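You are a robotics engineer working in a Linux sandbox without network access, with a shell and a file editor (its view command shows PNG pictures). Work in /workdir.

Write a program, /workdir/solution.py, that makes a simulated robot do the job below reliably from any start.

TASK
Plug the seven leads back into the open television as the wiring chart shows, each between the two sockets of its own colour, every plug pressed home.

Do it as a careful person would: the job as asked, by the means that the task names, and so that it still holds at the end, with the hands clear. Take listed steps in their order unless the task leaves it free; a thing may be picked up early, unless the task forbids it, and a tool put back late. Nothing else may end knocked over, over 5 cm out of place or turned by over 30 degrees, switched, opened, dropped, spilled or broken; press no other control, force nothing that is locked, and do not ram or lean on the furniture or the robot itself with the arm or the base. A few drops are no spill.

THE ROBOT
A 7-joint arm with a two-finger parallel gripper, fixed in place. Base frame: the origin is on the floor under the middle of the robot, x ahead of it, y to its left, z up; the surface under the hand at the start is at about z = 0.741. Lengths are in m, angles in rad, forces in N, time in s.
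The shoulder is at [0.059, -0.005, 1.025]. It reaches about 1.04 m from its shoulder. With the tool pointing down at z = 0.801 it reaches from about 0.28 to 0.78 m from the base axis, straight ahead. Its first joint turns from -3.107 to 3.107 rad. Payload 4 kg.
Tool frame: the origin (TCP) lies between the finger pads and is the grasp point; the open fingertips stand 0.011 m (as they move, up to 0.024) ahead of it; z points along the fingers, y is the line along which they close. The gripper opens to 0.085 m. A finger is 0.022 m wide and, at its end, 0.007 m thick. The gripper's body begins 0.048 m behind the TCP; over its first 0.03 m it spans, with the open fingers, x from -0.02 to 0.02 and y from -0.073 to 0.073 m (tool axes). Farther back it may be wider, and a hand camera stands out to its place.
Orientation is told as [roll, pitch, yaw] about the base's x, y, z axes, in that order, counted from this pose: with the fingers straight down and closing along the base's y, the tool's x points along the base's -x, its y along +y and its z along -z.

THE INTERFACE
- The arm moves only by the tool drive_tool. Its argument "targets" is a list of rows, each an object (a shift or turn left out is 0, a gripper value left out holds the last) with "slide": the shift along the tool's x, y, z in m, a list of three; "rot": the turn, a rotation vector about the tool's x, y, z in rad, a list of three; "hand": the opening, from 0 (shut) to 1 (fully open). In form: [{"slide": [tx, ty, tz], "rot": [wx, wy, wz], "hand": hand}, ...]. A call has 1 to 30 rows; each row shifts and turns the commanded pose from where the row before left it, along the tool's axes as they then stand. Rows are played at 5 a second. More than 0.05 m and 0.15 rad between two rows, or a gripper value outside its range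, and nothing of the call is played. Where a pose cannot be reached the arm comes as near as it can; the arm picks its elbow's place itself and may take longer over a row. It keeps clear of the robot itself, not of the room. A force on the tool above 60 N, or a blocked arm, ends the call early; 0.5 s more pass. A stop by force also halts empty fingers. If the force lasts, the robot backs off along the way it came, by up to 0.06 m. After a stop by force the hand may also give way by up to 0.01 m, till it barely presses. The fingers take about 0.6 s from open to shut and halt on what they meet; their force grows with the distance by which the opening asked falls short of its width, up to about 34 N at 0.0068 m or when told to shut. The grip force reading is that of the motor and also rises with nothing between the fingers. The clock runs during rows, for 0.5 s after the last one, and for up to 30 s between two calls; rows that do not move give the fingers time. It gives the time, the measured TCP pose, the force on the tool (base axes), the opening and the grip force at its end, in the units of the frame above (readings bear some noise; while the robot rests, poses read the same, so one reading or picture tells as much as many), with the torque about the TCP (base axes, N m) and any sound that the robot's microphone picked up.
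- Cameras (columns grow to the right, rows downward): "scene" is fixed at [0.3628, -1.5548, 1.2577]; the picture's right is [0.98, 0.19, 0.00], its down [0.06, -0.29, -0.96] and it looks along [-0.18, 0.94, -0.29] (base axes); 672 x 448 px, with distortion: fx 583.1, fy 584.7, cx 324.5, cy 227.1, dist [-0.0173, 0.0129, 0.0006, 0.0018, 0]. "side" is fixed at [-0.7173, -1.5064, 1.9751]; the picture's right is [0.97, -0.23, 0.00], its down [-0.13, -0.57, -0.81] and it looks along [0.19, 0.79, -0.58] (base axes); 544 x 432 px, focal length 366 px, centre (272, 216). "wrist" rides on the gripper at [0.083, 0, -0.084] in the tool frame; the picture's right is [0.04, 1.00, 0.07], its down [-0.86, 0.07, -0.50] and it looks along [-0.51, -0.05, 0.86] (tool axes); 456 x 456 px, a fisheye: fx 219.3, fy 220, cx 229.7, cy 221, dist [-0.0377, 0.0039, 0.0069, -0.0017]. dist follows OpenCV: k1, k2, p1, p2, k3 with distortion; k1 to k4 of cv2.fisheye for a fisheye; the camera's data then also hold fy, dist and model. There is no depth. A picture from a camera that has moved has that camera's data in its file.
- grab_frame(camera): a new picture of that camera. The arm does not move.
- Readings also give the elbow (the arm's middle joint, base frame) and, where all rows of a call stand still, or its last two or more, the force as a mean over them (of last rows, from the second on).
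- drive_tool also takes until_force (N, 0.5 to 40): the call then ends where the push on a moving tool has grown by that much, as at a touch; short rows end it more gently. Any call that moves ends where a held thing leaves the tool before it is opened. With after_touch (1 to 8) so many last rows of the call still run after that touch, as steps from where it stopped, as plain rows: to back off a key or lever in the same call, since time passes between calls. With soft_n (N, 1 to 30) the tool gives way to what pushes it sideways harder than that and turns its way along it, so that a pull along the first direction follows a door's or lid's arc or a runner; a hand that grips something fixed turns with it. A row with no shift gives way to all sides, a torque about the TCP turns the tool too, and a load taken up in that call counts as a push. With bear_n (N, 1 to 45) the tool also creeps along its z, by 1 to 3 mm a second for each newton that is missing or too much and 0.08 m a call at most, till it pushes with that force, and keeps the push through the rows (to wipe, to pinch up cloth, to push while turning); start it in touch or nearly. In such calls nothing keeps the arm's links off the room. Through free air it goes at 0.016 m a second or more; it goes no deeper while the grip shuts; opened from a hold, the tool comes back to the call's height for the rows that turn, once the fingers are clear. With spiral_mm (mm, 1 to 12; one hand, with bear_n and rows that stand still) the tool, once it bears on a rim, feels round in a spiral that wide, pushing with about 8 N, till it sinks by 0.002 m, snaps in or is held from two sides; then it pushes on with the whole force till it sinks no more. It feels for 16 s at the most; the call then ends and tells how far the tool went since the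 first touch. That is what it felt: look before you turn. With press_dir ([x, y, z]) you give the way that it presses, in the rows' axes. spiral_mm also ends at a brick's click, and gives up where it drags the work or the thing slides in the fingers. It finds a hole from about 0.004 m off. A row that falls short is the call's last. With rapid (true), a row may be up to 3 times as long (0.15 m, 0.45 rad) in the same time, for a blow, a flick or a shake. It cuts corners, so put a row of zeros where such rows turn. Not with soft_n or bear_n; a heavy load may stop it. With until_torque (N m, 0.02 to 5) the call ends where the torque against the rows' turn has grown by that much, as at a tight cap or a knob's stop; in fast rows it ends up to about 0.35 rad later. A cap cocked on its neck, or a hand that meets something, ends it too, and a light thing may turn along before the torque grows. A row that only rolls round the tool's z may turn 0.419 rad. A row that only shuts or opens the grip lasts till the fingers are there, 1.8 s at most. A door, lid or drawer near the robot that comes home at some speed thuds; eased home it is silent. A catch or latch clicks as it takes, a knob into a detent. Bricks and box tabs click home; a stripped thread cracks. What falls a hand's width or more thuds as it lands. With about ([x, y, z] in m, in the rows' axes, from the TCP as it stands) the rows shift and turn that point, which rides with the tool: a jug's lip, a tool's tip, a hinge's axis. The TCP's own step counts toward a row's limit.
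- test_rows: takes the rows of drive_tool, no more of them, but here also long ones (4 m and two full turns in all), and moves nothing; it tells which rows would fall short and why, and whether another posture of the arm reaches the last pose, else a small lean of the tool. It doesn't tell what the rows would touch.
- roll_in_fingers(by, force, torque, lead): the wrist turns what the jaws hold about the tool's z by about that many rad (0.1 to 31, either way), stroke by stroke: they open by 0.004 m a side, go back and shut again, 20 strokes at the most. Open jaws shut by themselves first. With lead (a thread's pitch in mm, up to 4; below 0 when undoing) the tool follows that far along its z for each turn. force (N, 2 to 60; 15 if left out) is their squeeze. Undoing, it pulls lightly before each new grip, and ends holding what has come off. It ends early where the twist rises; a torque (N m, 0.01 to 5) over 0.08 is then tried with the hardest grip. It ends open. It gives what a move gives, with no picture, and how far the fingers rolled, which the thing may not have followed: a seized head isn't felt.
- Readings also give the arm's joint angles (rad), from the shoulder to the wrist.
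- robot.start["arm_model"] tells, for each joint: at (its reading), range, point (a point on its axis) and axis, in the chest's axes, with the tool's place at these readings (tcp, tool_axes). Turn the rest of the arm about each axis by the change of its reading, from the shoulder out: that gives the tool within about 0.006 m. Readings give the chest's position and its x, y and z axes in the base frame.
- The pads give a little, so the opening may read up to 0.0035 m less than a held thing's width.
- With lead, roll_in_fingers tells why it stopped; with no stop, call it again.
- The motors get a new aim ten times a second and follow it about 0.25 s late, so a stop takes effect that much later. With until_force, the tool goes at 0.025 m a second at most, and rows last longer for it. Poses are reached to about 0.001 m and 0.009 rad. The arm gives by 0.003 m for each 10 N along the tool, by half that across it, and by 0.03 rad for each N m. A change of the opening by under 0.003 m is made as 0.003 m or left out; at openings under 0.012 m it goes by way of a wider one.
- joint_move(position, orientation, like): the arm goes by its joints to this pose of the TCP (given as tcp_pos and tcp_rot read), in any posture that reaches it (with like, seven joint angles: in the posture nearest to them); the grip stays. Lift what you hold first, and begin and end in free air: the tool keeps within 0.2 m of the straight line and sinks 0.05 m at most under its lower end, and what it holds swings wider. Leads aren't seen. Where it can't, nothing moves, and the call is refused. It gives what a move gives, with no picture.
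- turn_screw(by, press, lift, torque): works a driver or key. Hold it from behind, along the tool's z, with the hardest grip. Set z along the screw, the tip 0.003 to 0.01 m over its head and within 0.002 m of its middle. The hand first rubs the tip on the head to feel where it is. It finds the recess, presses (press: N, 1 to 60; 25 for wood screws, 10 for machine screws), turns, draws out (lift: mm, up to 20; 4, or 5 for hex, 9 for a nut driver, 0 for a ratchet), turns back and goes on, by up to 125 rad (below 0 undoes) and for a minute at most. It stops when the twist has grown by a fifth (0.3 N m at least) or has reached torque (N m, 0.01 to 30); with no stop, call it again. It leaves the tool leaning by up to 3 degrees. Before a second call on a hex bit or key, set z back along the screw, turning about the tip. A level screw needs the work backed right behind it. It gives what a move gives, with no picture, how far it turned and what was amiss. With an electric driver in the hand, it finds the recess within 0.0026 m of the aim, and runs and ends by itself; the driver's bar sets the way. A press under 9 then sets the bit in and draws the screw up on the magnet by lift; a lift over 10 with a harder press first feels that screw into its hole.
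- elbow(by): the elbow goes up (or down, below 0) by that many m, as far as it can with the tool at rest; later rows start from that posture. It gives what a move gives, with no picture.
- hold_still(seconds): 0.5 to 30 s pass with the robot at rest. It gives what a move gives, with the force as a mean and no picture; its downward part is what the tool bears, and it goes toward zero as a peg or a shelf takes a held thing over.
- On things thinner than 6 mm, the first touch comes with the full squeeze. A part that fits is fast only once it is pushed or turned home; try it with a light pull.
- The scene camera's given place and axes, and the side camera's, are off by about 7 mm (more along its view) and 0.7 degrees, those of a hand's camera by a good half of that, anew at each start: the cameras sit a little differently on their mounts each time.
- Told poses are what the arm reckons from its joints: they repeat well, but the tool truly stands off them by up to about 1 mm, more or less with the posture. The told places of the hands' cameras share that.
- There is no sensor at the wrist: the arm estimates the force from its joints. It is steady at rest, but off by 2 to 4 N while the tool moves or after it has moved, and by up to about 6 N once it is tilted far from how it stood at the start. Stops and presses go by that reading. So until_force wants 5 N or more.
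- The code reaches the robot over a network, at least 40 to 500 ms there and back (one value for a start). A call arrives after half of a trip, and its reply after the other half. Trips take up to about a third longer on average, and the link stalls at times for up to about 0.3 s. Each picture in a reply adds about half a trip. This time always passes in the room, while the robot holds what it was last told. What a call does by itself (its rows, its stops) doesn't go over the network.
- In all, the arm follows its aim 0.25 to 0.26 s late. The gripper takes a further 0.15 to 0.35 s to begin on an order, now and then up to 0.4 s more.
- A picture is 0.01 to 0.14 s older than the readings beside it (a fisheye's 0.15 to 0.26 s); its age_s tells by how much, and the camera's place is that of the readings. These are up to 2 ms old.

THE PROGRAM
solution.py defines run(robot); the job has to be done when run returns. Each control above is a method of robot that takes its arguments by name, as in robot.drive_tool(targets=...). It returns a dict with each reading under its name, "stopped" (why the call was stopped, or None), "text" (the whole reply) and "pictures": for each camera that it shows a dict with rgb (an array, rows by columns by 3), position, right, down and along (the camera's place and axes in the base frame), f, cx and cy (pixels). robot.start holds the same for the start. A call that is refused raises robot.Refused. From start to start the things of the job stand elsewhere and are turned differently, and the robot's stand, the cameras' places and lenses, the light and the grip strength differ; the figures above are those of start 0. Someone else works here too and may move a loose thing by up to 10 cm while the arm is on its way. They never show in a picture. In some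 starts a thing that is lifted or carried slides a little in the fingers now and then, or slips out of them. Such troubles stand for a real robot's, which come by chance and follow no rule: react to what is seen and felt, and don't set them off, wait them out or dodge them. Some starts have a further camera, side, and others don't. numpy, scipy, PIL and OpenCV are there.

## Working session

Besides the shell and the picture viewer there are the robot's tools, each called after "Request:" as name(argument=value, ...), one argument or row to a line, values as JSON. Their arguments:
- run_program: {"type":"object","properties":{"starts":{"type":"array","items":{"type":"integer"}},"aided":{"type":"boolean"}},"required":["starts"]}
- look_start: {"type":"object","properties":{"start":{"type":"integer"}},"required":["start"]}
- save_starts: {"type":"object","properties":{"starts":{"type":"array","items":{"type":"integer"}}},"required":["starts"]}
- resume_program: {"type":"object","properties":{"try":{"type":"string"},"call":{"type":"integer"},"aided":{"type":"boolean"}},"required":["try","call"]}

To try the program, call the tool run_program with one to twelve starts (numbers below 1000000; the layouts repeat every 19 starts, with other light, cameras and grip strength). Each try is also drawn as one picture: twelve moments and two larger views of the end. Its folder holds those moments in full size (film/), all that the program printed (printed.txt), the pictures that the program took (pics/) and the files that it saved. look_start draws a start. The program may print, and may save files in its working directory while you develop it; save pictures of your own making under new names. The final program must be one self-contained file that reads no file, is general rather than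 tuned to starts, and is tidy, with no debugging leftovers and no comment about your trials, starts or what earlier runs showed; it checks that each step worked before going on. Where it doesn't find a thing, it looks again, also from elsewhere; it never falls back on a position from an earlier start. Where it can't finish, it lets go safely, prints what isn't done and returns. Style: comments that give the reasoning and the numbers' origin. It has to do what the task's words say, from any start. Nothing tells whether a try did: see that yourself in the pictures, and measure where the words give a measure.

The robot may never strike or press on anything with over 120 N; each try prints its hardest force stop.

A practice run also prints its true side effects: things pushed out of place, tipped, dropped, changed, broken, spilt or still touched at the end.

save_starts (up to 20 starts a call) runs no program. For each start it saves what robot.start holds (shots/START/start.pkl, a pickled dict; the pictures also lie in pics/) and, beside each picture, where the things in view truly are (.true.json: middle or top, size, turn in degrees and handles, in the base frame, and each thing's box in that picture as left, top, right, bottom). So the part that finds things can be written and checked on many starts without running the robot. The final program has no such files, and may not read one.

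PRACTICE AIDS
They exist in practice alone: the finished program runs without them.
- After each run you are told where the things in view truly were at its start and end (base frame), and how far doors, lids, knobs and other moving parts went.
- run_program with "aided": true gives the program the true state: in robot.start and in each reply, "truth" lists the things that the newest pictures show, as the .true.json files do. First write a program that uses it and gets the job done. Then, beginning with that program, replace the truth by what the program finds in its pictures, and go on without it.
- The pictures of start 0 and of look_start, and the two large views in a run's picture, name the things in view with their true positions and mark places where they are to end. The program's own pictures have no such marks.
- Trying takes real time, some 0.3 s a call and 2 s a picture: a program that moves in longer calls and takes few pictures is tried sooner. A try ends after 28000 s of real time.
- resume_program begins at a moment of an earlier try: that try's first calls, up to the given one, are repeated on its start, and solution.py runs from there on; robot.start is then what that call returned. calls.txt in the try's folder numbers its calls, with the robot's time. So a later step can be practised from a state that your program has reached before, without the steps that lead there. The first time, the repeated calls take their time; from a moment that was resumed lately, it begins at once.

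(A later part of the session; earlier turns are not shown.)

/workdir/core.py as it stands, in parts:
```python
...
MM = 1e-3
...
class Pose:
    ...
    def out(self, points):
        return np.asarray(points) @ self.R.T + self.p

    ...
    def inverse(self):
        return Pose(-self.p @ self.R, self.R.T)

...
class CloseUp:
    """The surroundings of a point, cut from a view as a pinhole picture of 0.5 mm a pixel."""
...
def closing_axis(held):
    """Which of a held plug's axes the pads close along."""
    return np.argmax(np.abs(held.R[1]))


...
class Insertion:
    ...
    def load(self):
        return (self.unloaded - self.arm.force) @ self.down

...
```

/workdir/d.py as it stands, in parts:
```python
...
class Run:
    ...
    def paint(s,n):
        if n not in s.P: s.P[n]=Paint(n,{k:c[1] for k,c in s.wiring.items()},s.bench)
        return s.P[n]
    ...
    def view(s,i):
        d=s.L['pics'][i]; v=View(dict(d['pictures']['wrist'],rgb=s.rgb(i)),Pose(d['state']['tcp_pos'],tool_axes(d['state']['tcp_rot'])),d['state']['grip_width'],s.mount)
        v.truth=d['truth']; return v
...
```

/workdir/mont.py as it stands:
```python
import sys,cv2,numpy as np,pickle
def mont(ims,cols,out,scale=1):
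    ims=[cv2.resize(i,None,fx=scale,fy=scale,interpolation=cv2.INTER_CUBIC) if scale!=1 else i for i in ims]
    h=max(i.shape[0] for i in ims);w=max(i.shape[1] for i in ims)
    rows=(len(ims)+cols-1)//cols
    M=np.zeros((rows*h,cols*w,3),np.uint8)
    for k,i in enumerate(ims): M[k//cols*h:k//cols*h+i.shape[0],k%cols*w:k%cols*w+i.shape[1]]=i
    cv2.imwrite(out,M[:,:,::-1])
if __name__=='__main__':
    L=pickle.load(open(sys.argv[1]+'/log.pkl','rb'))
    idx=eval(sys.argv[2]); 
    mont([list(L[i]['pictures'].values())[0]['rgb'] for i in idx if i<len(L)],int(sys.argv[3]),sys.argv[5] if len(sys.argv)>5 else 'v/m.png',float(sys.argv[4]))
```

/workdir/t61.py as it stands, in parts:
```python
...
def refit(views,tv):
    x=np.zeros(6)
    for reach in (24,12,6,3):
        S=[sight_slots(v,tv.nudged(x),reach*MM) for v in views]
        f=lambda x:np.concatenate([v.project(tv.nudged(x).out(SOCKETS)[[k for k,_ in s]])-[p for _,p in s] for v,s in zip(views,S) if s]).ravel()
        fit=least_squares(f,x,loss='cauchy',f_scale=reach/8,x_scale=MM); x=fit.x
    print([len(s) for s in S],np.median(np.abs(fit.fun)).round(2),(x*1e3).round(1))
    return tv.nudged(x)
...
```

View /workdir/v/m.png

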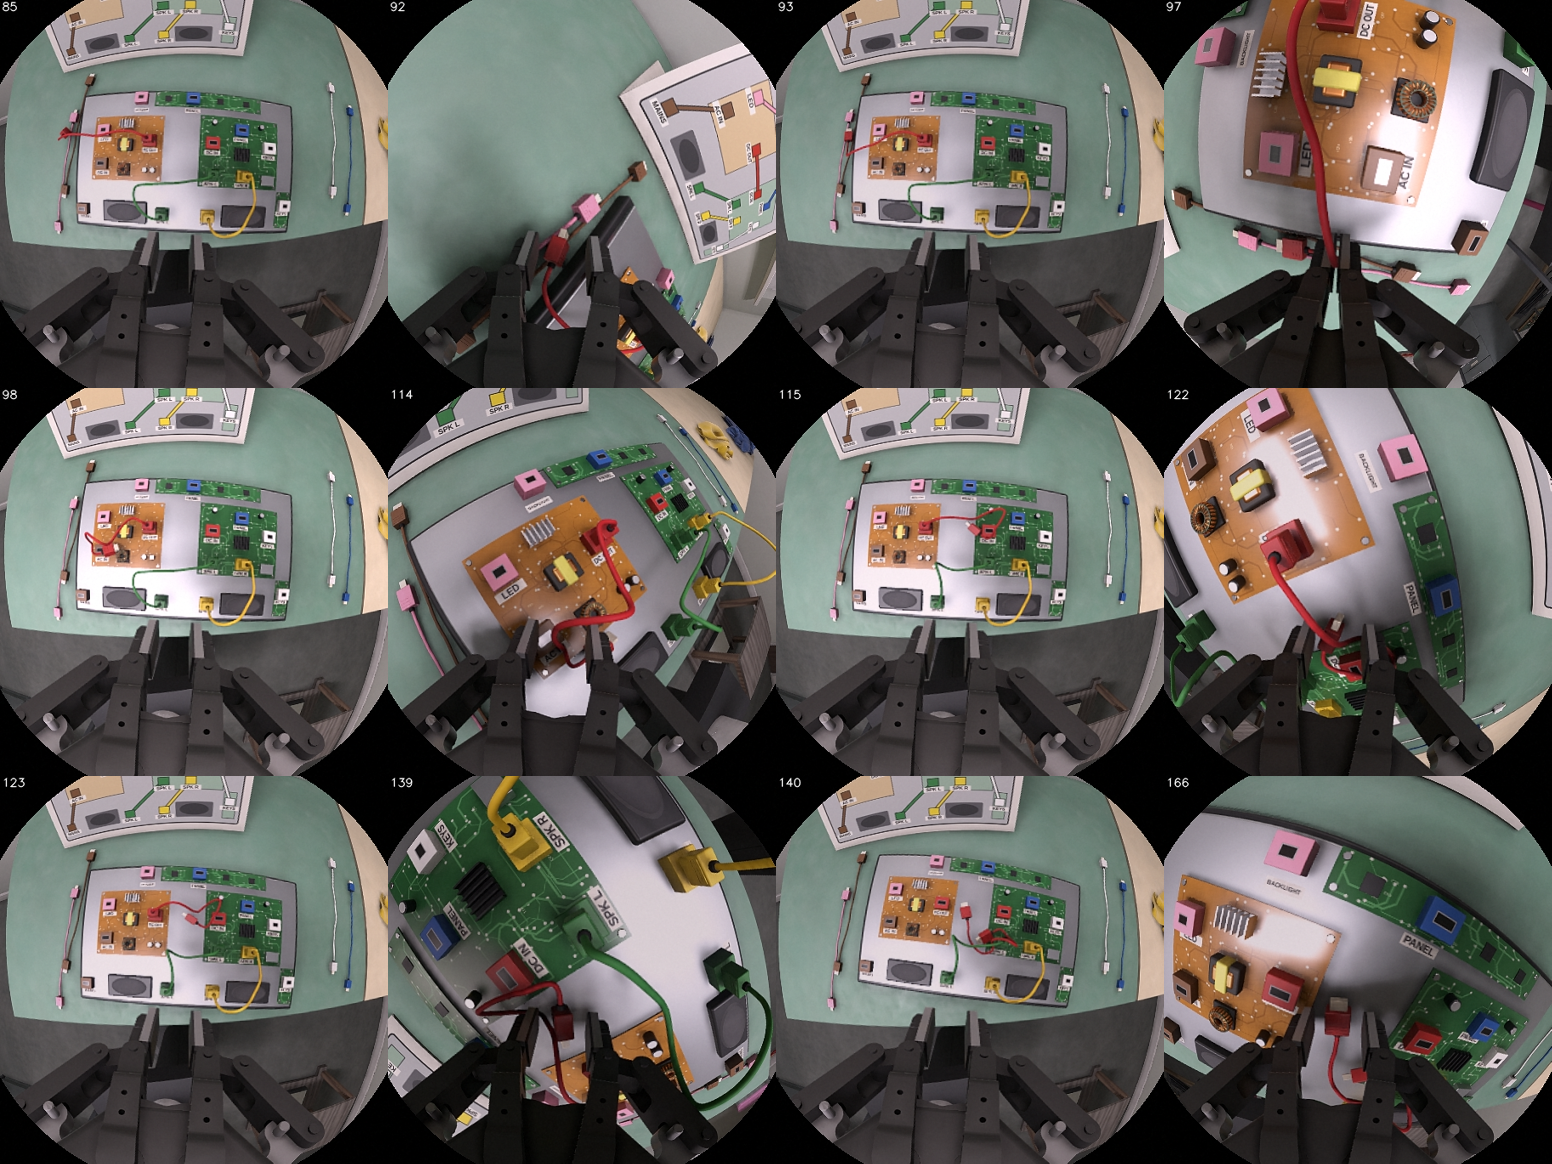

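```bash
cd /workdir && export OMP_NUM_THREADS=1 OPENBLAS_NUM_THREADS=1; cat > t63.py <<'E'
from d import *
from multiprocessing import Pool
rows=pickle.load(open('v/ins.pkl','rb'))
def free_fit(view,paint,held,doubt,sw=0.1):
    guess, closing = view.tool * held, closing_axis(held)
    closeup = CloseUp(view, guess.p, paint); closeup.marks[..., 3] = 1
    spreads = np.array([3 * MM * doubt, 1.5 * MM * doubt, 1.5 * MM * doubt, 0.005, 0.005, 0.005])
    spreads[[closing, 3 + closing]] = MM, 0.03 * doubt
    m0,p0=refit(view, closeup, paint, [guess], guess.R, spreads)
    spreads[6-closing]=sw
    m1,p1=refit(view, closeup, paint, [guess], guess.R, spreads)
    return m0,m1,view.tool.inverse()*p0,view.tool.inverse()*p1
def work(run):
    r=Run(run); out=[]
    for x in rows:
        if x['run']!=run: continue
        res=[]
        for pic,w,tilt,seen,guess in x['held'][:2]:
            m0,m1,h0,h1=free_fit(r.view(pic),r.paint(x['name']),guess,1)
            res.append((m0,m1,np.degrees(np.arcsin(h1.R[1,0])),h1.p[1]*1e3,h0.p[1]*1e3,h1.out((0.018,0,0))[1]*1e3))
        out.append((x,res))
    return out
if __name__=='__main__':
    with Pool(2) as p: O=sum(p.map(work,sorted({x['run'] for x in rows})),[])
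    pickle.dump(O,open('v/sw.pkl','wb'))
    pre=lambda x:np.degrees(np.arcsin(x['pre'].R[1,0]))
    for front in (1,-1):
      for k in (0,1):
        A=np.array([res[k] for x,res in O if abs(pre(x))<4 and x['held'][0][3].R[0,0]*front>0]); print(front,k,len(A),np.median(A,0).round(2),A.std(0).round(2),np.percentile(np.abs(A[:,2]),[50,90,99,100]).round(1))
    for x,res in O:
        if abs(pre(x))>8 or max(abs(q[2]) for q in res)>3.5:
            h=x['held'][0][3]
            print(x['run'][:3],x['run'][9:],x['name'],x['held'][0][0],'pre',round(pre(x)),'sl',round(np.degrees(np.arctan2(h.R[0,0],h.R[2,0]))),'w',round(x['held'][1][1],1),'true',x['held'][1][2],*[np.round([q[0],q[1]],2).tolist()+np.round([q[2],q[3]],1).tolist() for q in res],x['press'],x['push'],int(x['snap']))
E
time python3 t63.py
```

```text
1 0 403 [ 0.29  0.29 -0.04  0.17  0.19  0.23] [0.1  0.1  2.1  0.52 0.43 0.58] [ 0.8  3.7  6.3 10.7]
1 1 403 [ 0.57  0.57 -0.08  0.27  0.28  0.24] [0.16 0.16 1.62 0.39 0.33 0.74] [0.6 2.1 7.2 8.2]
-1 0 47 [0.5  0.5  0.17 0.3  0.26 0.33] [0.15 0.15 1.99 0.41 0.46 0.83] [1.1 3.8 5.4 6. ]
-1 1 47 [ 0.5   0.5  -0.64  0.04  0.09 -0.15] [0.12 0.12 3.48 0.77 0.59 1.68] [ 2.1  4.8 10.3 11.2]
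017 12 green 18 pre 0 sl 27 w 18.0 true 0 [0.31, 0.27, -4.8, 1.6] [0.71, 0.61, -7.8, -1.5] 1 1 1
017 12 blue 92 pre -14 sl 33 w 18.4 true 4 [0.36, 0.24, -6.8, -0.5] [0.74, 0.68, -4.1, 0.0] 2 2 1
017 12 pink 109 pre 0 sl 27 w 18.0 true 20 [0.33, 0.33, -0.4, 0.6] [0.63, 0.72, -7.3, 0.0] 1 1 1
017 13 green 18 pre 0 sl 28 w 17.8 true 4 [0.35, 0.26, -5.1, 1.2] [0.48, 0.48, 0.4, 0.4] 1 1 1
017 13 pink 138 pre 0 sl 41 w 11.9 true 4 [0.4, 0.39, 0.1, 0.5] [0.82, 0.66, -6.8, 0.8] 1 1 1
017 13 brown 146 pre -14 sl 39 w 18.5 true 4 [0.41, 0.25, -8.9, 0.3] [0.37, 0.3, -3.5, -0.1] 1 3 1
017 14 yellow 34 pre 14 sl 32 w 18.0 true None [0.42, 0.41, -1.4, 0.6] [0.41, 0.41, -1.0, 0.4] 1 1 1
017 14 pink 97 pre -1 sl 27 w 18.0 true 0 [0.42, 0.41, -0.6, 0.5] [0.42, 0.37, -4.1, -0.3] 1 1 1
017 14 pink 107 pre -7 sl 24 w 18.5 true 4 [0.45, 0.39, -3.3, 0.1] [0.7, 0.62, -3.9, 0.1] 1 1 1
017 15 green 18 pre 0 sl 30 w 17.9 true 1 [0.37, 0.32, 3.6, -1.0] [0.51, 0.51, 0.7, -0.3] 1 1 1
017 15 brown 148 pre 0 sl -59 w 12.2 true 5 [0.54, 0.5, -2.7, 0.2] [0.44, 0.33, -8.4, 0.4] 1 1 1
017 16 green 17 pre 0 sl 30 w 17.9 true 1 [0.38, 0.34, -4.0, 1.3] [0.91, 0.9, 2.1, 0.7] 1 1 1
017 17 green 27 pre -2 sl -44 w 18.2 true 0 [0.53, 0.5, 3.8, 0.6] [0.34, 0.34, -0.6, 0.0] 1 1 1
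017 17 yellow 43 pre 3 sl -48 w 17.9 true 1 [0.58, 0.58, 4.5, 0.0] [0.48, 0.44, 2.1, 0.3] 1 1 1
017 18 green 18 pre 0 sl 27 w 18.1 true 4 [0.3, 0.26, -4.3, 1.1] [0.62, 0.62, -0.5, -0.1] 1 1 1
017 18 green 26 pre 1 sl -48 w 18.1 true 5 [0.33, 0.29, 3.9, 0.5] [0.5, 0.51, 1.9, 1.5] 1 1 1
017 18 blue 75 pre 1 sl 29 w 18.1 true 3 [0.42, 0.4, -3.6, 0.5] [0.57, 0.56, -0.9, 0.1] 1 2 1
017 18 blue 92 pre 1 sl 38 w 18.1 true 4 [0.4, 0.37, -3.6, 0.7] [0.62, 0.61, 0.7, -0.0] 1 1 1
017 21 green 18 pre -1 sl 41 w 18.0 true 1 [0.23, 0.2, 4.0, -0.8] [0.78, 0.78, -0.9, 0.2] 1 1 1
017 21 yellow 65 pre -1 sl 25 w 18.4 true 2 [0.56, 0.55, -3.7, -1.2] [0.48, 0.47, -0.8, -0.1] 1 1 1
017 21 blue 98 pre 0 sl 33 w 18.0 true 0 [0.26, 0.24, 4.1, -0.5] [0.71, 0.7, -0.6, 0.1] 1 2 1
017 21 brown 130 pre 14 sl 31 w 18.0 true 4 [0.45, 0.34, 7.0, -0.4] [0.52, 0.51, 1.2, 0.4] 1 1 1
017 21 brown 138 pre 0 sl 32 w 18.0 true 1 [0.32, 0.28, 3.8, -0.8] [0.55, 0.55, -0.2, -0.0] 1 1 1
017 22 green 18 pre 0 sl 30 w 18.1 true 1 [0.29, 0.25, 4.2, -0.6] [0.79, 0.79, 0.0, 0.2] 1 1 1
017 22 yellow 34 pre -14 sl 37 w 18.1 true None [0.24, 0.24, 0.2, -0.0] [0.72, 0.72, 0.9, 0.5] 1 1 1
017 22 red 52 pre -13 sl 32 w 18.1 true 1 [0.19, 0.19, 1.1, -0.0] [0.71, 0.71, 0.0, 0.7] 1 1 1
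017 22 blue 77 pre 14 sl 27 w 18.1 true 1 [0.28, 0.27, -1.7, -0.2] [0.75, 0.74, -0.7, 0.0] 1 1 1
017 22 blue 94 pre 0 sl -68 w 12.0 true 1 [0.59, 0.59, 0.9, 0.3] [0.45, 0.38, -4.7, -0.4] 1 1 1
017 22 brown 145 pre 0 sl 28 w 18.1 true 1 [0.21, 0.18, 4.2, -0.9] [0.39, 0.39, -0.7, 0.1] 1 1 1
017 23 green 42 pre 2 sl -51 w 18.1 true 8 [0.94, 0.93, 4.7, -0.3] [0.68, 0.64, 3.5, 1.3] 1 1 1
017 23 pink 125 pre -16 sl 27 w 18.8 true 7 [0.67, 0.7, -10.0, -0.6] [0.51, 0.38, -5.8, -0.6] 1 2 0
017 23 pink 148 pre 2 sl 32 w 18.1 true 2 [0.8, 0.75, -3.6, -0.2] [0.53, 0.51, -1.7, 0.2] 1 1 1
017 25 yellow 55 pre 14 sl -36 w 18.0 true None [0.92, 0.92, 1.6, 0.9] [0.64, 0.55, -5.9, -0.9] 3 13 0
017 25 yellow 65 pre 0 sl 31 w 11.9 true None [0.59, 0.58, 1.0, -0.0] [0.75, 0.68, -8.2, -0.8] 1 1 1
017 25 brown 130 pre 0 sl 40 w 18.0 true 2 [0.24, 0.24, 1.4, -0.1] [1.03, 1.01, 5.2, -0.4] 1 1 1
017 25 brown 138 pre 3 sl -50 w 18.0 true 6 [0.44, 0.44, 0.6, 0.6] [0.45, 0.44, -4.5, -1.9] 1 3 1
017 26 red 79 pre 1 sl -53 w 17.9 true 8 [0.62, 0.62, 0.1, 0.8] [0.59, 0.58, -3.8, -0.5] 1 3 1
017 26 blue 104 pre -13 sl 25 w 18.3 true 6 [0.29, 0.24, -5.1, -0.2] [0.57, 0.49, -4.7, -0.1] 1 1 0
017 26 pink 168 pre 0 sl 27 w 17.9 true 2 [0.25, 0.25, -0.1, 0.9] [0.72, 0.64, -6.2, -0.9] 1 1 1
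020 27 green 18 pre 0 sl 27 w 18.1 true 1 [0.36, 0.33, 5.7, -1.1] [0.55, 0.55, -1.7, -0.1] 1 1 1
020 27 green 26 pre -1 sl 36 w 18.1 true 1 [0.41, 0.39, 3.6, -1.1] [0.81, 0.81, -0.5, 0.3] 1 1 1
020 28 green 26 pre 6 sl -49 w 18.4 true 4 [0.85, 0.85, -5.9, -2.6] [0.72, 0.71, -3.9, 0.0] 1 1 1
020 28 blue 108 pre 13 sl 23 w 18.7 true 8 [0.49, 0.39, 8.0, 0.9] [0.44, 0.35, 6.4, 1.1] 1 5 1
020 28 brown 134 pre -14 sl 31 w 18.0 true 3 [0.42, 0.32, -6.6, 0.2] [0.85, 0.85, -1.5, 0.6] 1 1 1
020 28 brown 142 pre -1 sl 36 w 12.0 true 1 [0.38, 0.34, -3.1, 0.6] [0.79, 0.74, -5.5, -0.3] 1 1 1
020 29 green 18 pre 0 sl 34 w 17.9 true 6 [0.25, 0.18, 5.7, -0.3] [0.76, 0.76, 0.0, 0.9] 1 1 1
020 29 red 69 pre -15 sl 49 w 18.9 true 9 [0.43, 0.27, -9.3, -0.6] [0.64, 0.58, -8.0, -0.3] 1 1 0
020 29 brown 166 pre 0 sl 35 w 17.9 true 1 [0.28, 0.23, 5.0, -0.5] [0.23, 0.22, 0.9, 0.5] 1 1 1
020 30 green 18 pre 0 sl 31 w 17.9 true 1 [0.24, 0.19, 3.6, -0.8] [0.54, 0.54, -0.6, 0.2] 1 1 1
020 30 red 77 pre 14 sl -48 w 18.9 true 10 [0.58, 0.54, -3.1, -0.1] [0.4, 0.38, -2.3, -1.1] 1 1 0
020 30 red 92 pre -10 sl -29 w 12.0 true 1 [0.83, 0.83, 1.1, -0.5] [0.81, 0.76, -0.5, -0.8] 1 1 1
020 30 white 156 pre -4 sl 30 w 18.4 true None [0.24, 0.2, -4.2, 0.1] [0.47, 0.46, -2.2, 0.1] 1 1 1
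020 32 green 67 pre -1 sl 36 w 18.3 true 1 [0.45, 0.39, -5.7, 0.8] [0.71, 0.71, -0.3, -0.1] 1 2 1
020 32 red 127 pre -13 sl 32 w 18.3 true 3 [0.34, 0.27, -5.5, -0.1] [0.83, 0.83, -4.3, -0.7] 1 1 1
020 32 blue 135 pre 0 sl 34 w 18.0 true 1 [0.27, 0.22, -4.4, 0.3] [1.04, 1.04, -3.0, 0.1] 1 5 1
020 32 brown 170 pre -14 sl 38 w 18.3 true 2 [0.24, 0.17, -5.4, 0.2] [0.72, 0.72, -0.6, -0.5] 1 10 1
020 32 brown 179 pre 0 sl 30 w 18.0 true 1 [0.26, 0.21, -3.7, 0.5] [0.75, 0.75, -0.1, -0.4] 1 1 1
020 35 green 17 pre 0 sl 30 w 18.0 true 1 [0.29, 0.27, 4.8, -0.2] [0.83, 0.81, -4.7, -0.5] 1 1 1
020 35 pink 125 pre 13 sl 30 w 18.0 true 3 [0.29, 0.29, -0.6, 0.9] [0.61, 0.61, -0.4, 0.6] 1 1 1
020 35 brown 156 pre 2 sl -45 w 18.0 true 1 [0.55, 0.55, 0.2, 0.4] [0.47, 0.45, -5.0, -1.2] 1 1 1
020 36 green 18 pre 0 sl 28 w 17.9 true 0 [0.26, 0.22, 3.7, -0.6] [0.75, 0.75, -0.5, 0.1] 1 1 1
020 36 red 52 pre -14 sl 32 w 17.9 true 1 [0.2, 0.2, -0.3, -0.5] [0.64, 0.64, -0.9, -0.1] 1 1 1
020 36 blue 146 pre 4 sl 37 w 17.3 true 4 [0.25, 0.18, 4.9, 0.2] [0.81, 0.75, 5.5, 1.0] 1 1 1
020 38 green 18 pre -1 sl 31 w 17.9 true 1 [0.33, 0.26, -6.0, 1.0] [0.83, 0.79, -7.1, -1.2] 1 1 1
020 38 red 61 pre -14 sl 50 w 17.9 true 3 [0.33, 0.31, -2.3, -0.2] [0.87, 0.86, -1.2, 0.1] 1 2 1
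020 38 brown 109 pre 14 sl 34 w 18.5 true 2 [0.34, 0.33, -1.8, 0.5] [0.4, 0.4, -0.5, 0.2] 1 1 1
020 42 green 18 pre 0 sl 27 w 18.0 true 1 [0.38, 0.29, 4.6, -0.8] [0.76, 0.76, 0.3, -0.1] 1 1 1
020 42 green 27 pre -4 sl -47 w 18.0 true 1 [0.71, 0.69, 6.0, 0.6] [0.53, 0.52, -2.0, -0.1] 1 1 1
020 42 blue 83 pre -1 sl 28 w 18.0 true 2 [0.34, 0.3, 4.0, -0.5] [0.62, 0.62, 0.1, 0.1] 1 3 1
020 42 pink 110 pre -13 sl 30 w 18.5 true 5 [0.5, 0.5, -0.2, -1.4] [0.49, 0.4, -4.1, -0.5] 1 4 1
020 42 brown 157 pre -3 sl 49 w 18.0 true 6 [0.36, 0.28, 4.2, -0.4] [0.85, 0.83, 2.5, -0.1] 1 1 1
020 43 blue 88 pre 0 sl 26 w 17.9 true 1 [0.38, 0.38, 5.1, -0.5] [0.5, 0.5, 0.1, 0.5] 1 1 1
020 43 pink 114 pre -8 sl 23 w 18.2 true 5 [0.41, 0.32, -4.9, 0.1] [0.57, 0.5, -4.2, -0.1] 1 2 1
020 43 brown 158 pre 0 sl 23 w 12.2 true 1 [0.41, 0.36, 4.8, 0.1] [0.62, 0.62, 0.6, 0.3] 1 1 1
020 45 pink 102 pre 16 sl 29 w 18.0 true 4 [0.33, 0.32, -0.8, -0.2] [0.61, 0.6, -1.2, 0.4] 1 1 1
027 100 green 18 pre 0 sl 27 w 18.0 true 2 [0.37, 0.28, 6.7, -0.9] [0.39, 0.38, 1.3, 0.2] 1 1 1
027 100 green 26 pre 0 sl 39 w 18.0 true 1 [0.34, 0.3, 4.1, -1.0] [0.64, 0.64, -0.5, 0.4] 1 1 1
027 100 blue 118 pre 2 sl 40 w 18.4 true 2 [0.43, 0.35, 6.1, -0.9] [0.54, 0.54, 1.3, 0.4] 1 1 1
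027 100 pink 136 pre -6 sl 26 w 18.4 true 5 [0.31, 0.25, -4.2, -0.1] [0.49, 0.39, -5.1, -0.3] 1 1 1
027 100 brown 152 pre -1 sl -50 w 12.0 true 1 [0.34, 0.33, 1.7, 0.3] [0.35, 0.33, -4.1, -0.9] 1 1 1
027 106 green 18 pre 0 sl 29 w 18.1 true 4 [0.39, 0.32, 6.8, -1.1] [0.57, 0.56, -1.9, 0.1] 1 1 1
027 106 green 37 pre -10 sl -45 w 18.1 true 1 [0.62, 0.52, 9.4, -0.7] [0.54, 0.53, -2.7, -0.6] 1 1 1
027 106 brown 136 pre 3 sl 32 w 18.3 true 1 [0.38, 0.31, 5.9, -1.7] [0.58, 0.58, 0.6, 0.4] 1 1 1
027 107 green 18 pre -1 sl 32 w 18.0 true 1 [0.25, 0.2, 5.0, -0.5] [0.79, 0.79, -0.3, 0.8] 1 1 1
027 107 yellow 50 pre -1 sl -57 w 12.1 true None [0.5, 0.5, -0.4, 0.4] [0.59, 0.48, -4.1, -0.2] 1 1 1
027 107 blue 92 pre -14 sl 34 w 18.3 true 4 [0.2, 0.2, -0.5, -1.1] [0.74, 0.64, -4.7, 0.1] 1 2 1
027 107 brown 132 pre 14 sl 34 w 18.0 true 1 [0.2, 0.2, -0.4, 0.5] [0.48, 0.46, -1.6, 0.7] 1 1 1
027 111 green 25 pre 0 sl 30 w 17.9 true 3 [0.36, 0.35, -4.4, 0.6] [0.5, 0.49, 0.8, 0.6] 1 2 1
027 111 pink 103 pre 1 sl 26 w 17.9 true 1 [0.33, 0.33, 0.5, 0.4] [0.6, 0.57, -4.8, -1.0] 1 1 1
027 111 pink 112 pre 13 sl 32 w 18.2 true 4 [0.33, 0.31, 1.3, 0.6] [0.66, 0.65, 0.6, 0.3] 1 1 1
027 111 brown 137 pre -11 sl -48 w 17.9 true 1 [0.48, 0.48, -0.0, 0.4] [0.51, 0.5, 3.0, -1.0] 1 1 1
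027 112 yellow 42 pre 2 sl -48 w 18.4 true 3 [0.48, 0.47, 0.4, 0.3] [0.62, 0.53, 5.2, 1.1] 1 1 1
027 112 red 50 pre -14 sl 31 w 18.4 true 4 [0.44, 0.41, -3.6, 0.1] [0.7, 0.73, -3.0, 0.0] 1 1 1
027 112 red 67 pre -21 sl 32 w 18.8 true 10 [0.51, 0.32, -10.0, -0.8] [0.77, 0.61, -9.4, -0.6] 3 3 0
027 112 blue 189 pre -14 sl 38 w 18.4 true 6 [0.35, 0.28, -5.4, -0.6] [0.8, 0.67, -5.8, -0.3] 1 2 1
027 112 red 359 pre -2 sl 43 w 19.2 true 122 [0.75, 0.74, -1.2, 0.1] [0.75, 0.74, -5.2, 0.9] 3 17 0
027 113 green 18 pre 0 sl 28 w 18.0 true 2 [0.29, 0.27, 6.3, -1.2] [0.83, 0.82, 1.3, 1.3] 1 1 1
027 113 green 28 pre 7 sl -48 w 18.0 true 2 [0.47, 0.47, -3.1, -0.2] [0.59, 0.58, -3.9, -0.5] 1 1 1
027 113 yellow 44 pre -1 sl -57 w 12.4 true None [0.7, 0.69, 1.7, 0.4] [0.52, 0.48, -4.5, -1.2] 1 4 1
027 113 red 69 pre 14 sl 33 w 18.3 true 4 [0.33, 0.3, 3.6, 0.8] [0.72, 0.65, 4.2, 1.1] 1 4 1
027 113 white 153 pre 0 sl 30 w 18.0 true None [0.31, 0.31, -0.1, 0.5] [0.77, 0.73, -6.8, -1.0] 1 5 1
027 114 green 18 pre 0 sl 30 w 17.9 true 0 [0.29, 0.22, -4.2, 1.2] [0.8, 0.8, 1.0, 0.6] 1 1 1
027 114 yellow 48 pre 2 sl -49 w 17.9 true 5 [0.51, 0.51, -1.1, -0.0] [0.69, 0.57, 4.0, 0.9] 1 3 1
027 114 red 73 pre -13 sl 52 w 18.5 true 17 [0.44, 0.37, -6.6, -0.3] [0.86, 0.81, -3.3, -0.6] 1 6 0
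027 114 blue 102 pre 0 sl 28 w 17.9 true 0 [0.27, 0.23, -3.9, 0.9] [0.62, 0.58, -2.2, -0.2] 1 1 1
027 114 brown 142 pre 14 sl 34 w 18.5 true 3 [0.3, 0.29, -1.6, 0.9] [0.38, 0.37, 1.2, 0.8] 1 1 1
027 115 green 34 pre -8 sl -47 w 18.0 true 1 [0.57, 0.57, 0.5, 0.2] [0.83, 0.8, 7.1, 1.6] 1 2 1
027 115 pink 103 pre 0 sl 27 w 18.0 true 1 [0.39, 0.39, -0.2, -0.1] [0.6, 0.59, -5.1, -1.1] 1 1 1
027 116 green 18 pre 0 sl 38 w 18.0 true 1 [0.32, 0.28, 6.3, -0.6] [0.81, 0.81, -1.4, 0.5] 1 1 1
027 116 green 26 pre -6 sl -47 w 18.0 true 2 [0.93, 0.74, 3.8, 0.7] [0.52, 0.52, -2.6, 1.6] 1 3 1
027 116 yellow 42 pre -5 sl -48 w 18.0 true 4 [0.52, 0.57, 5.1, 0.7] [0.6, 0.6, 4.1, 2.0] 1 3 1
027 116 blue 74 pre -1 sl 38 w 12.0 true 3 [0.44, 0.42, 4.1, -0.3] [0.6, 0.55, -7.8, -0.8] 1 1 1
027 116 pink 90 pre 0 sl 29 w 18.0 true 2 [0.33, 0.32, -1.3, 1.0] [0.78, 0.77, -4.1, -0.1] 1 1 1
027 116 brown 107 pre 14 sl 35 w 18.4 true 2 [0.39, 0.31, 7.2, -0.1] [0.7, 0.7, 0.6, 0.6] 1 2 1
027 116 brown 115 pre -1 sl 34 w 18.0 true 1 [0.29, 0.27, 4.0, 0.2] [0.42, 0.42, -0.0, 0.7] 1 1 1
027 116 white 131 pre 0 sl 31 w 18.0 true None [0.54, 0.51, 10.7, -0.3] [0.3, 0.28, -1.3, 0.6] 1 1 1
027 117 green 18 pre 0 sl 28 w 18.1 true 3 [0.28, 0.23, -4.0, 1.1] [0.55, 0.55, 0.1, 0.0] 1 2 1
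027 117 yellow 36 pre -14 sl 38 w 18.3 true None [0.37, 0.25, -6.2, -1.0] [0.73, 0.7, -4.3, -0.7] 1 2 1
027 117 red 52 pre -14 sl 31 w 18.3 true 3 [0.28, 0.21, -4.7, -0.4] [0.64, 0.59, -3.2, -0.3] 1 1 1
027 117 blue 82 pre 13 sl 29 w 18.1 true 1 [0.27, 0.27, 0.7, 1.4] [0.68, 0.67, 2.1, 0.8] 1 1 1
027 117 blue 99 pre 0 sl 42 w 12.0 true 1 [0.31, 0.29, -3.6, 0.8] [0.9, 0.9, 0.2, -0.2] 1 1 1
027 117 pink 107 pre 0 sl 27 w 18.1 true 4 [0.27, 0.27, 0.0, -0.2] [0.7, 0.68, -3.6, -0.8] 1 1 1
027 117 brown 133 pre 0 sl 28 w 18.1 true 2 [0.23, 0.2, -3.5, 0.9] [0.32, 0.32, 0.3, -0.1] 1 1 1
027 118 yellow 100 pre 0 sl -47 w 18.5 true 4 [0.38, 0.37, -0.9, -0.4] [0.75, 0.65, 11.2, 1.4] 1 3 1
027 118 pink 166 pre 8 sl 24 w 18.5 true 5 [0.38, 0.23, 5.7, 0.3] [0.77, 0.74, 3.7, -0.0] 1 11 1
027 39 green 36 pre 2 sl -46 w 17.9 true 0 [0.3, 0.29, -3.8, -0.7] [0.53, 0.53, 1.2, 0.5] 1 1 1
027 39 yellow 44 pre 14 sl 41 w 17.9 true None [0.41, 0.38, 2.4, -0.0] [0.49, 0.49, -0.1, 0.0] 1 1 1
027 39 red 68 pre -15 sl 30 w 18.9 true 9 [0.55, 0.41, -11.0, -1.3] [0.53, 0.4, -9.7, -1.8] 2 16 1
028 118 brown 57 pre -3 sl 37 w 18.5 true 2 [0.83, 0.82, -2.6, -0.9] [0.55, 0.49, -7.2, 1.0] 1 1 1
028 118 brown 73 pre -1 sl 37 w 18.0 true 2 [0.29, 0.27, 3.2, -0.5] [0.73, 0.67, 3.8, -0.3] 3 25 0
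028 118 brown 84 pre -1 sl -47 w 12.0 true 2 [0.32, 0.32, 0.2, -0.4] [0.42, 0.27, -9.3, -0.4] 2 7 1
real	2m3.466s
user	3m25.118s
sys	0m9.415s
```

```bash
cd /workdir && cat > t64.py <<'E'
import re,glob,numpy as np,collections
P=[]
for n in sorted(glob.glob('runs/02[078]_start*')+glob.glob('runs/017_start*')):
    cur=None; head=''
    for l in open(n+'/printed.txt'):
        if l.startswith('=='): head=' '.join(l.split()[1:7])
        if l.strip().startswith('feel'): cur=[]; P.append((n[5:],head,cur))
        if l.strip().startswith('push'):
            a=[float(x) for x in re.findall(r'-?\d+\.?\d*(?:e-?\d+)?',l)]; cur.append(a+['True' in l])
D=collections.defaultdict(list)
for n,h,c in P:
    if not c: continue
    c=np.array(c,float); pre=c[c[:,6]==0]
    if not len(pre): continue
    d=np.linalg.norm(pre[:,1:3]-c[0,1:3],axis=1); s=c[:,6].any(); D[s].append(d.max())
    if d.max()>2.6: k=np.argmax(d>2.6); print(n,h,'snap',s,'drift',d.max().round(1),'first at',pre[k,:6].round(1),len(c)-k)
print(np.percentile(D[True],[50,90,99,100]).round(1),len(D[True]))
E
python3 t64.py
```

```text
017_start12 blue 0 t 817.1 pic 77 snap False drift 3.4 first at [  6.1  -0.6   2.5 -23.2   0.9   1.2] 13
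017_start12 pink 0 t 1137.3 pic 103 snap True drift 2.7 first at [  8.9   0.5   3.1 -24.1   0.2   1.3] 3
017_start21 green 1 t 218.4 pic 20 snap False drift 3.2 first at [  6.4   0.   -3.5 -24.1  -0.4  -3.2] 13
017_start21 green 1 t 218.4 pic 20 snap False drift 6.1 first at [  3.7  -0.2  -5.4 -21.    0.4  -4.2] 7
017_start21 blue 1 t 1216.1 pic 100 snap True drift 2.9 first at [  8.5   5.8  -0.9 -15.6   2.5   0.5] 5
017_start23 pink 1 t 1388.4 pic 119 snap False drift 2.7 first at [11.2  2.   2.6 -0.8  1.4 -0.5] 1
017_start26 yellow 1 t 581.7 pic 56 snap False drift 3.4 first at [  6.4   0.4   3.2 -25.   -0.7   2.4] 12
017_start26 blue 1 t 1091.3 pic 96 snap False drift 6.4 first at [  2.5  -0.6   2.8 -26.8  -0.9   0.3] 16
020_start29 red 1 t 712.6 pic 63 snap False drift 8.3 first at [  2.3  -1.3   3.3 -29.5  -1.8   2. ] 8
020_start30 red 1 t 726.9 pic 62 snap False drift 6.7 first at [  3.9  -1.    3.8 -31.7   1.5   8.4] 17
020_start36 red 1 t 759.0 pic 54 snap False drift 2.8 first at [  6.4   0.2   2.7 -26.1  -0.2   3.4] 12
020_start39 green 0 t 115.8 pic 20 snap False drift 6.6 first at [ 7.1  0.2  4.8 -1.8 -0.3  1.4] 7
020_start39 green 0 t 418.8 pic 44 snap False drift 5.5 first at [  5.7   4.3  -6.6 -10.7   4.   -2.2] 12
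020_start39 green 0 t 1501.7 pic 135 snap False drift 4.5 first at [  3.    6.4   2.5 -11.5   4.8   4.7] 7
020_start39 red 0 t 2550.2 pic 252 snap False drift 3.6 first at [ 10.6   0.9   6.6 -12.    1.7   2.5] 1
020_start39 blue 0 t 3878.2 pic 379 snap False drift 6.3 first at [ 1.9 -1.8  2.9 -8.5 -3.7  1.7] 6
020_start39 pink 0 t 6192.0 pic 539 snap False drift 2.7 first at [  8.6  -4.3  -1.4 -40.3   1.    6.9] 16
020_start39 brown 0 t 7985.1 pic 665 snap False drift 3.0 first at [  6.4   2.1  -6.5 -12.3   2.9  -0.7] 12
020_start39 red 0 t 13044.8 pic 1128 snap False drift 3.2 first at [11.1  0.5 -3.3  0.7  1.7  0.6] 1
020_start39 pink 0 t 16372.7 pic 1368 snap False drift 4.1 first at [  9.5   7.5   0.8 -30.7   3.6  -3. ] 7
020_start39 green 0 t 19737.2 pic 1704 snap False drift 9.2 first at [ 5.5  4.4  0.9 -6.1  4.1  2.1] 7
020_start39 red 0 t 22948.6 pic 2050 snap False drift 3.3 first at [  6.2   1.7  -5.8 -31.2  -0.4  -3.4] 7
020_start39 pink 0 t 24653.1 pic 2229 snap False drift 3.3 first at [  9.8   1.2  -6.6 -32.9   2.1  -9.4] 5
027_start111 red 1 t 644.0 pic 53 snap False drift 2.9 first at [  6.5  -0.    2.9 -28.1  -1.4   1.4] 10
027_start112 red 1 t 591.4 pic 52 snap False drift 9.1 first at [  2.8  -0.6   3.6 -25.8  -2.2   0.6] 15
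027_start112 red 1 t 591.4 pic 52 snap False drift 3.9 first at [  6.9   0.2   4.9 -33.1  -1.   -0.5] 15
027_start113 green 1 t 198.4 pic 20 snap True drift 4.5 first at [  4.8   0.1  -3.2 -18.3   2.6  -3.7] 6
027_start113 red 1 t 589.1 pic 54 snap True drift 3.2 first at [  6.4   0.2   3.5 -24.5  -1.8   1.8] 14
027_start114 red 1 t 737.0 pic 64 snap False drift 7.5 first at [  3.7  -0.2   5.4 -14.9   0.2   4.9] 7
028_start118 brown 1 t 723.4 pic 67 snap False drift 4.5 first at [  4.8   0.3   3.  -33.6   0.8   2.3] 13
[0.5 1.1 2.1 4.5] 493
```

```bash
cd /workdir && export OMP_NUM_THREADS=1 OPENBLAS_NUM_THREADS=1; cat >> t64.py <<'E'
print('---')
for n,h,c in P:
    if not c or 'start39' in n: continue
    c=np.array(c,float); pre=c[c[:,6]==0]
    if not len(pre): continue
    d=np.linalg.norm(pre[:,1:3]-c[0,1:3],axis=1); bad=(d>pre[:,0])&(d>0)
    if bad[:len(c)-1].any(): k=np.argmax(bad); print(n,h,c[:,6].any(),pre[k,:4].round(1),d[k].round(1),len(c)-k)
E
python3 t64.py | sed -n '/---/,$p'; grep -n "squared_up\|fit_held" src/*.py
```

```text
---
017_start26 yellow 1 t 581.7 pic 56 False [ 0.5 -0.3  1.5 -4.3] 1.6 9
017_start26 blue 1 t 1091.3 pic 96 False [  1.7  -0.2   1.8 -22.4] 1.8 18
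020_start29 red 1 t 712.6 pic 63 False [  2.3  -1.3   3.3 -29.5] 2.8 8
020_start30 red 1 t 726.9 pic 62 False [  3.9  -1.    3.8 -31.7] 4.1 17
020_start38 green 1 t 249.5 pic 20 True [ 0.5  0.4  0.8 -7.2] 0.7 6
027_start112 red 1 t 591.4 pic 52 False [  2.8  -0.6   3.6 -25.8] 3.3 15
src/p3_plugs.py:465:def squared_up(held, closing):
src/p3_plugs.py:471:def fit_held(view, paint, held, doubt):
src/p3_plugs.py:479:    return squared_up(view.tool.inverse() * pose, closing)
src/p5_plan.py:232:                    held = squared_up(tool.inverse() * plug, closing)
src/p7_job.py:211:        grasp = grasp._replace(held=squared_up(grasp.held, 1 + faces), width=widths[faces])
src/p7_job.py:218:        seen = fit_held(self.arm.look(), lead.paint, grasp.held, doubt)
```

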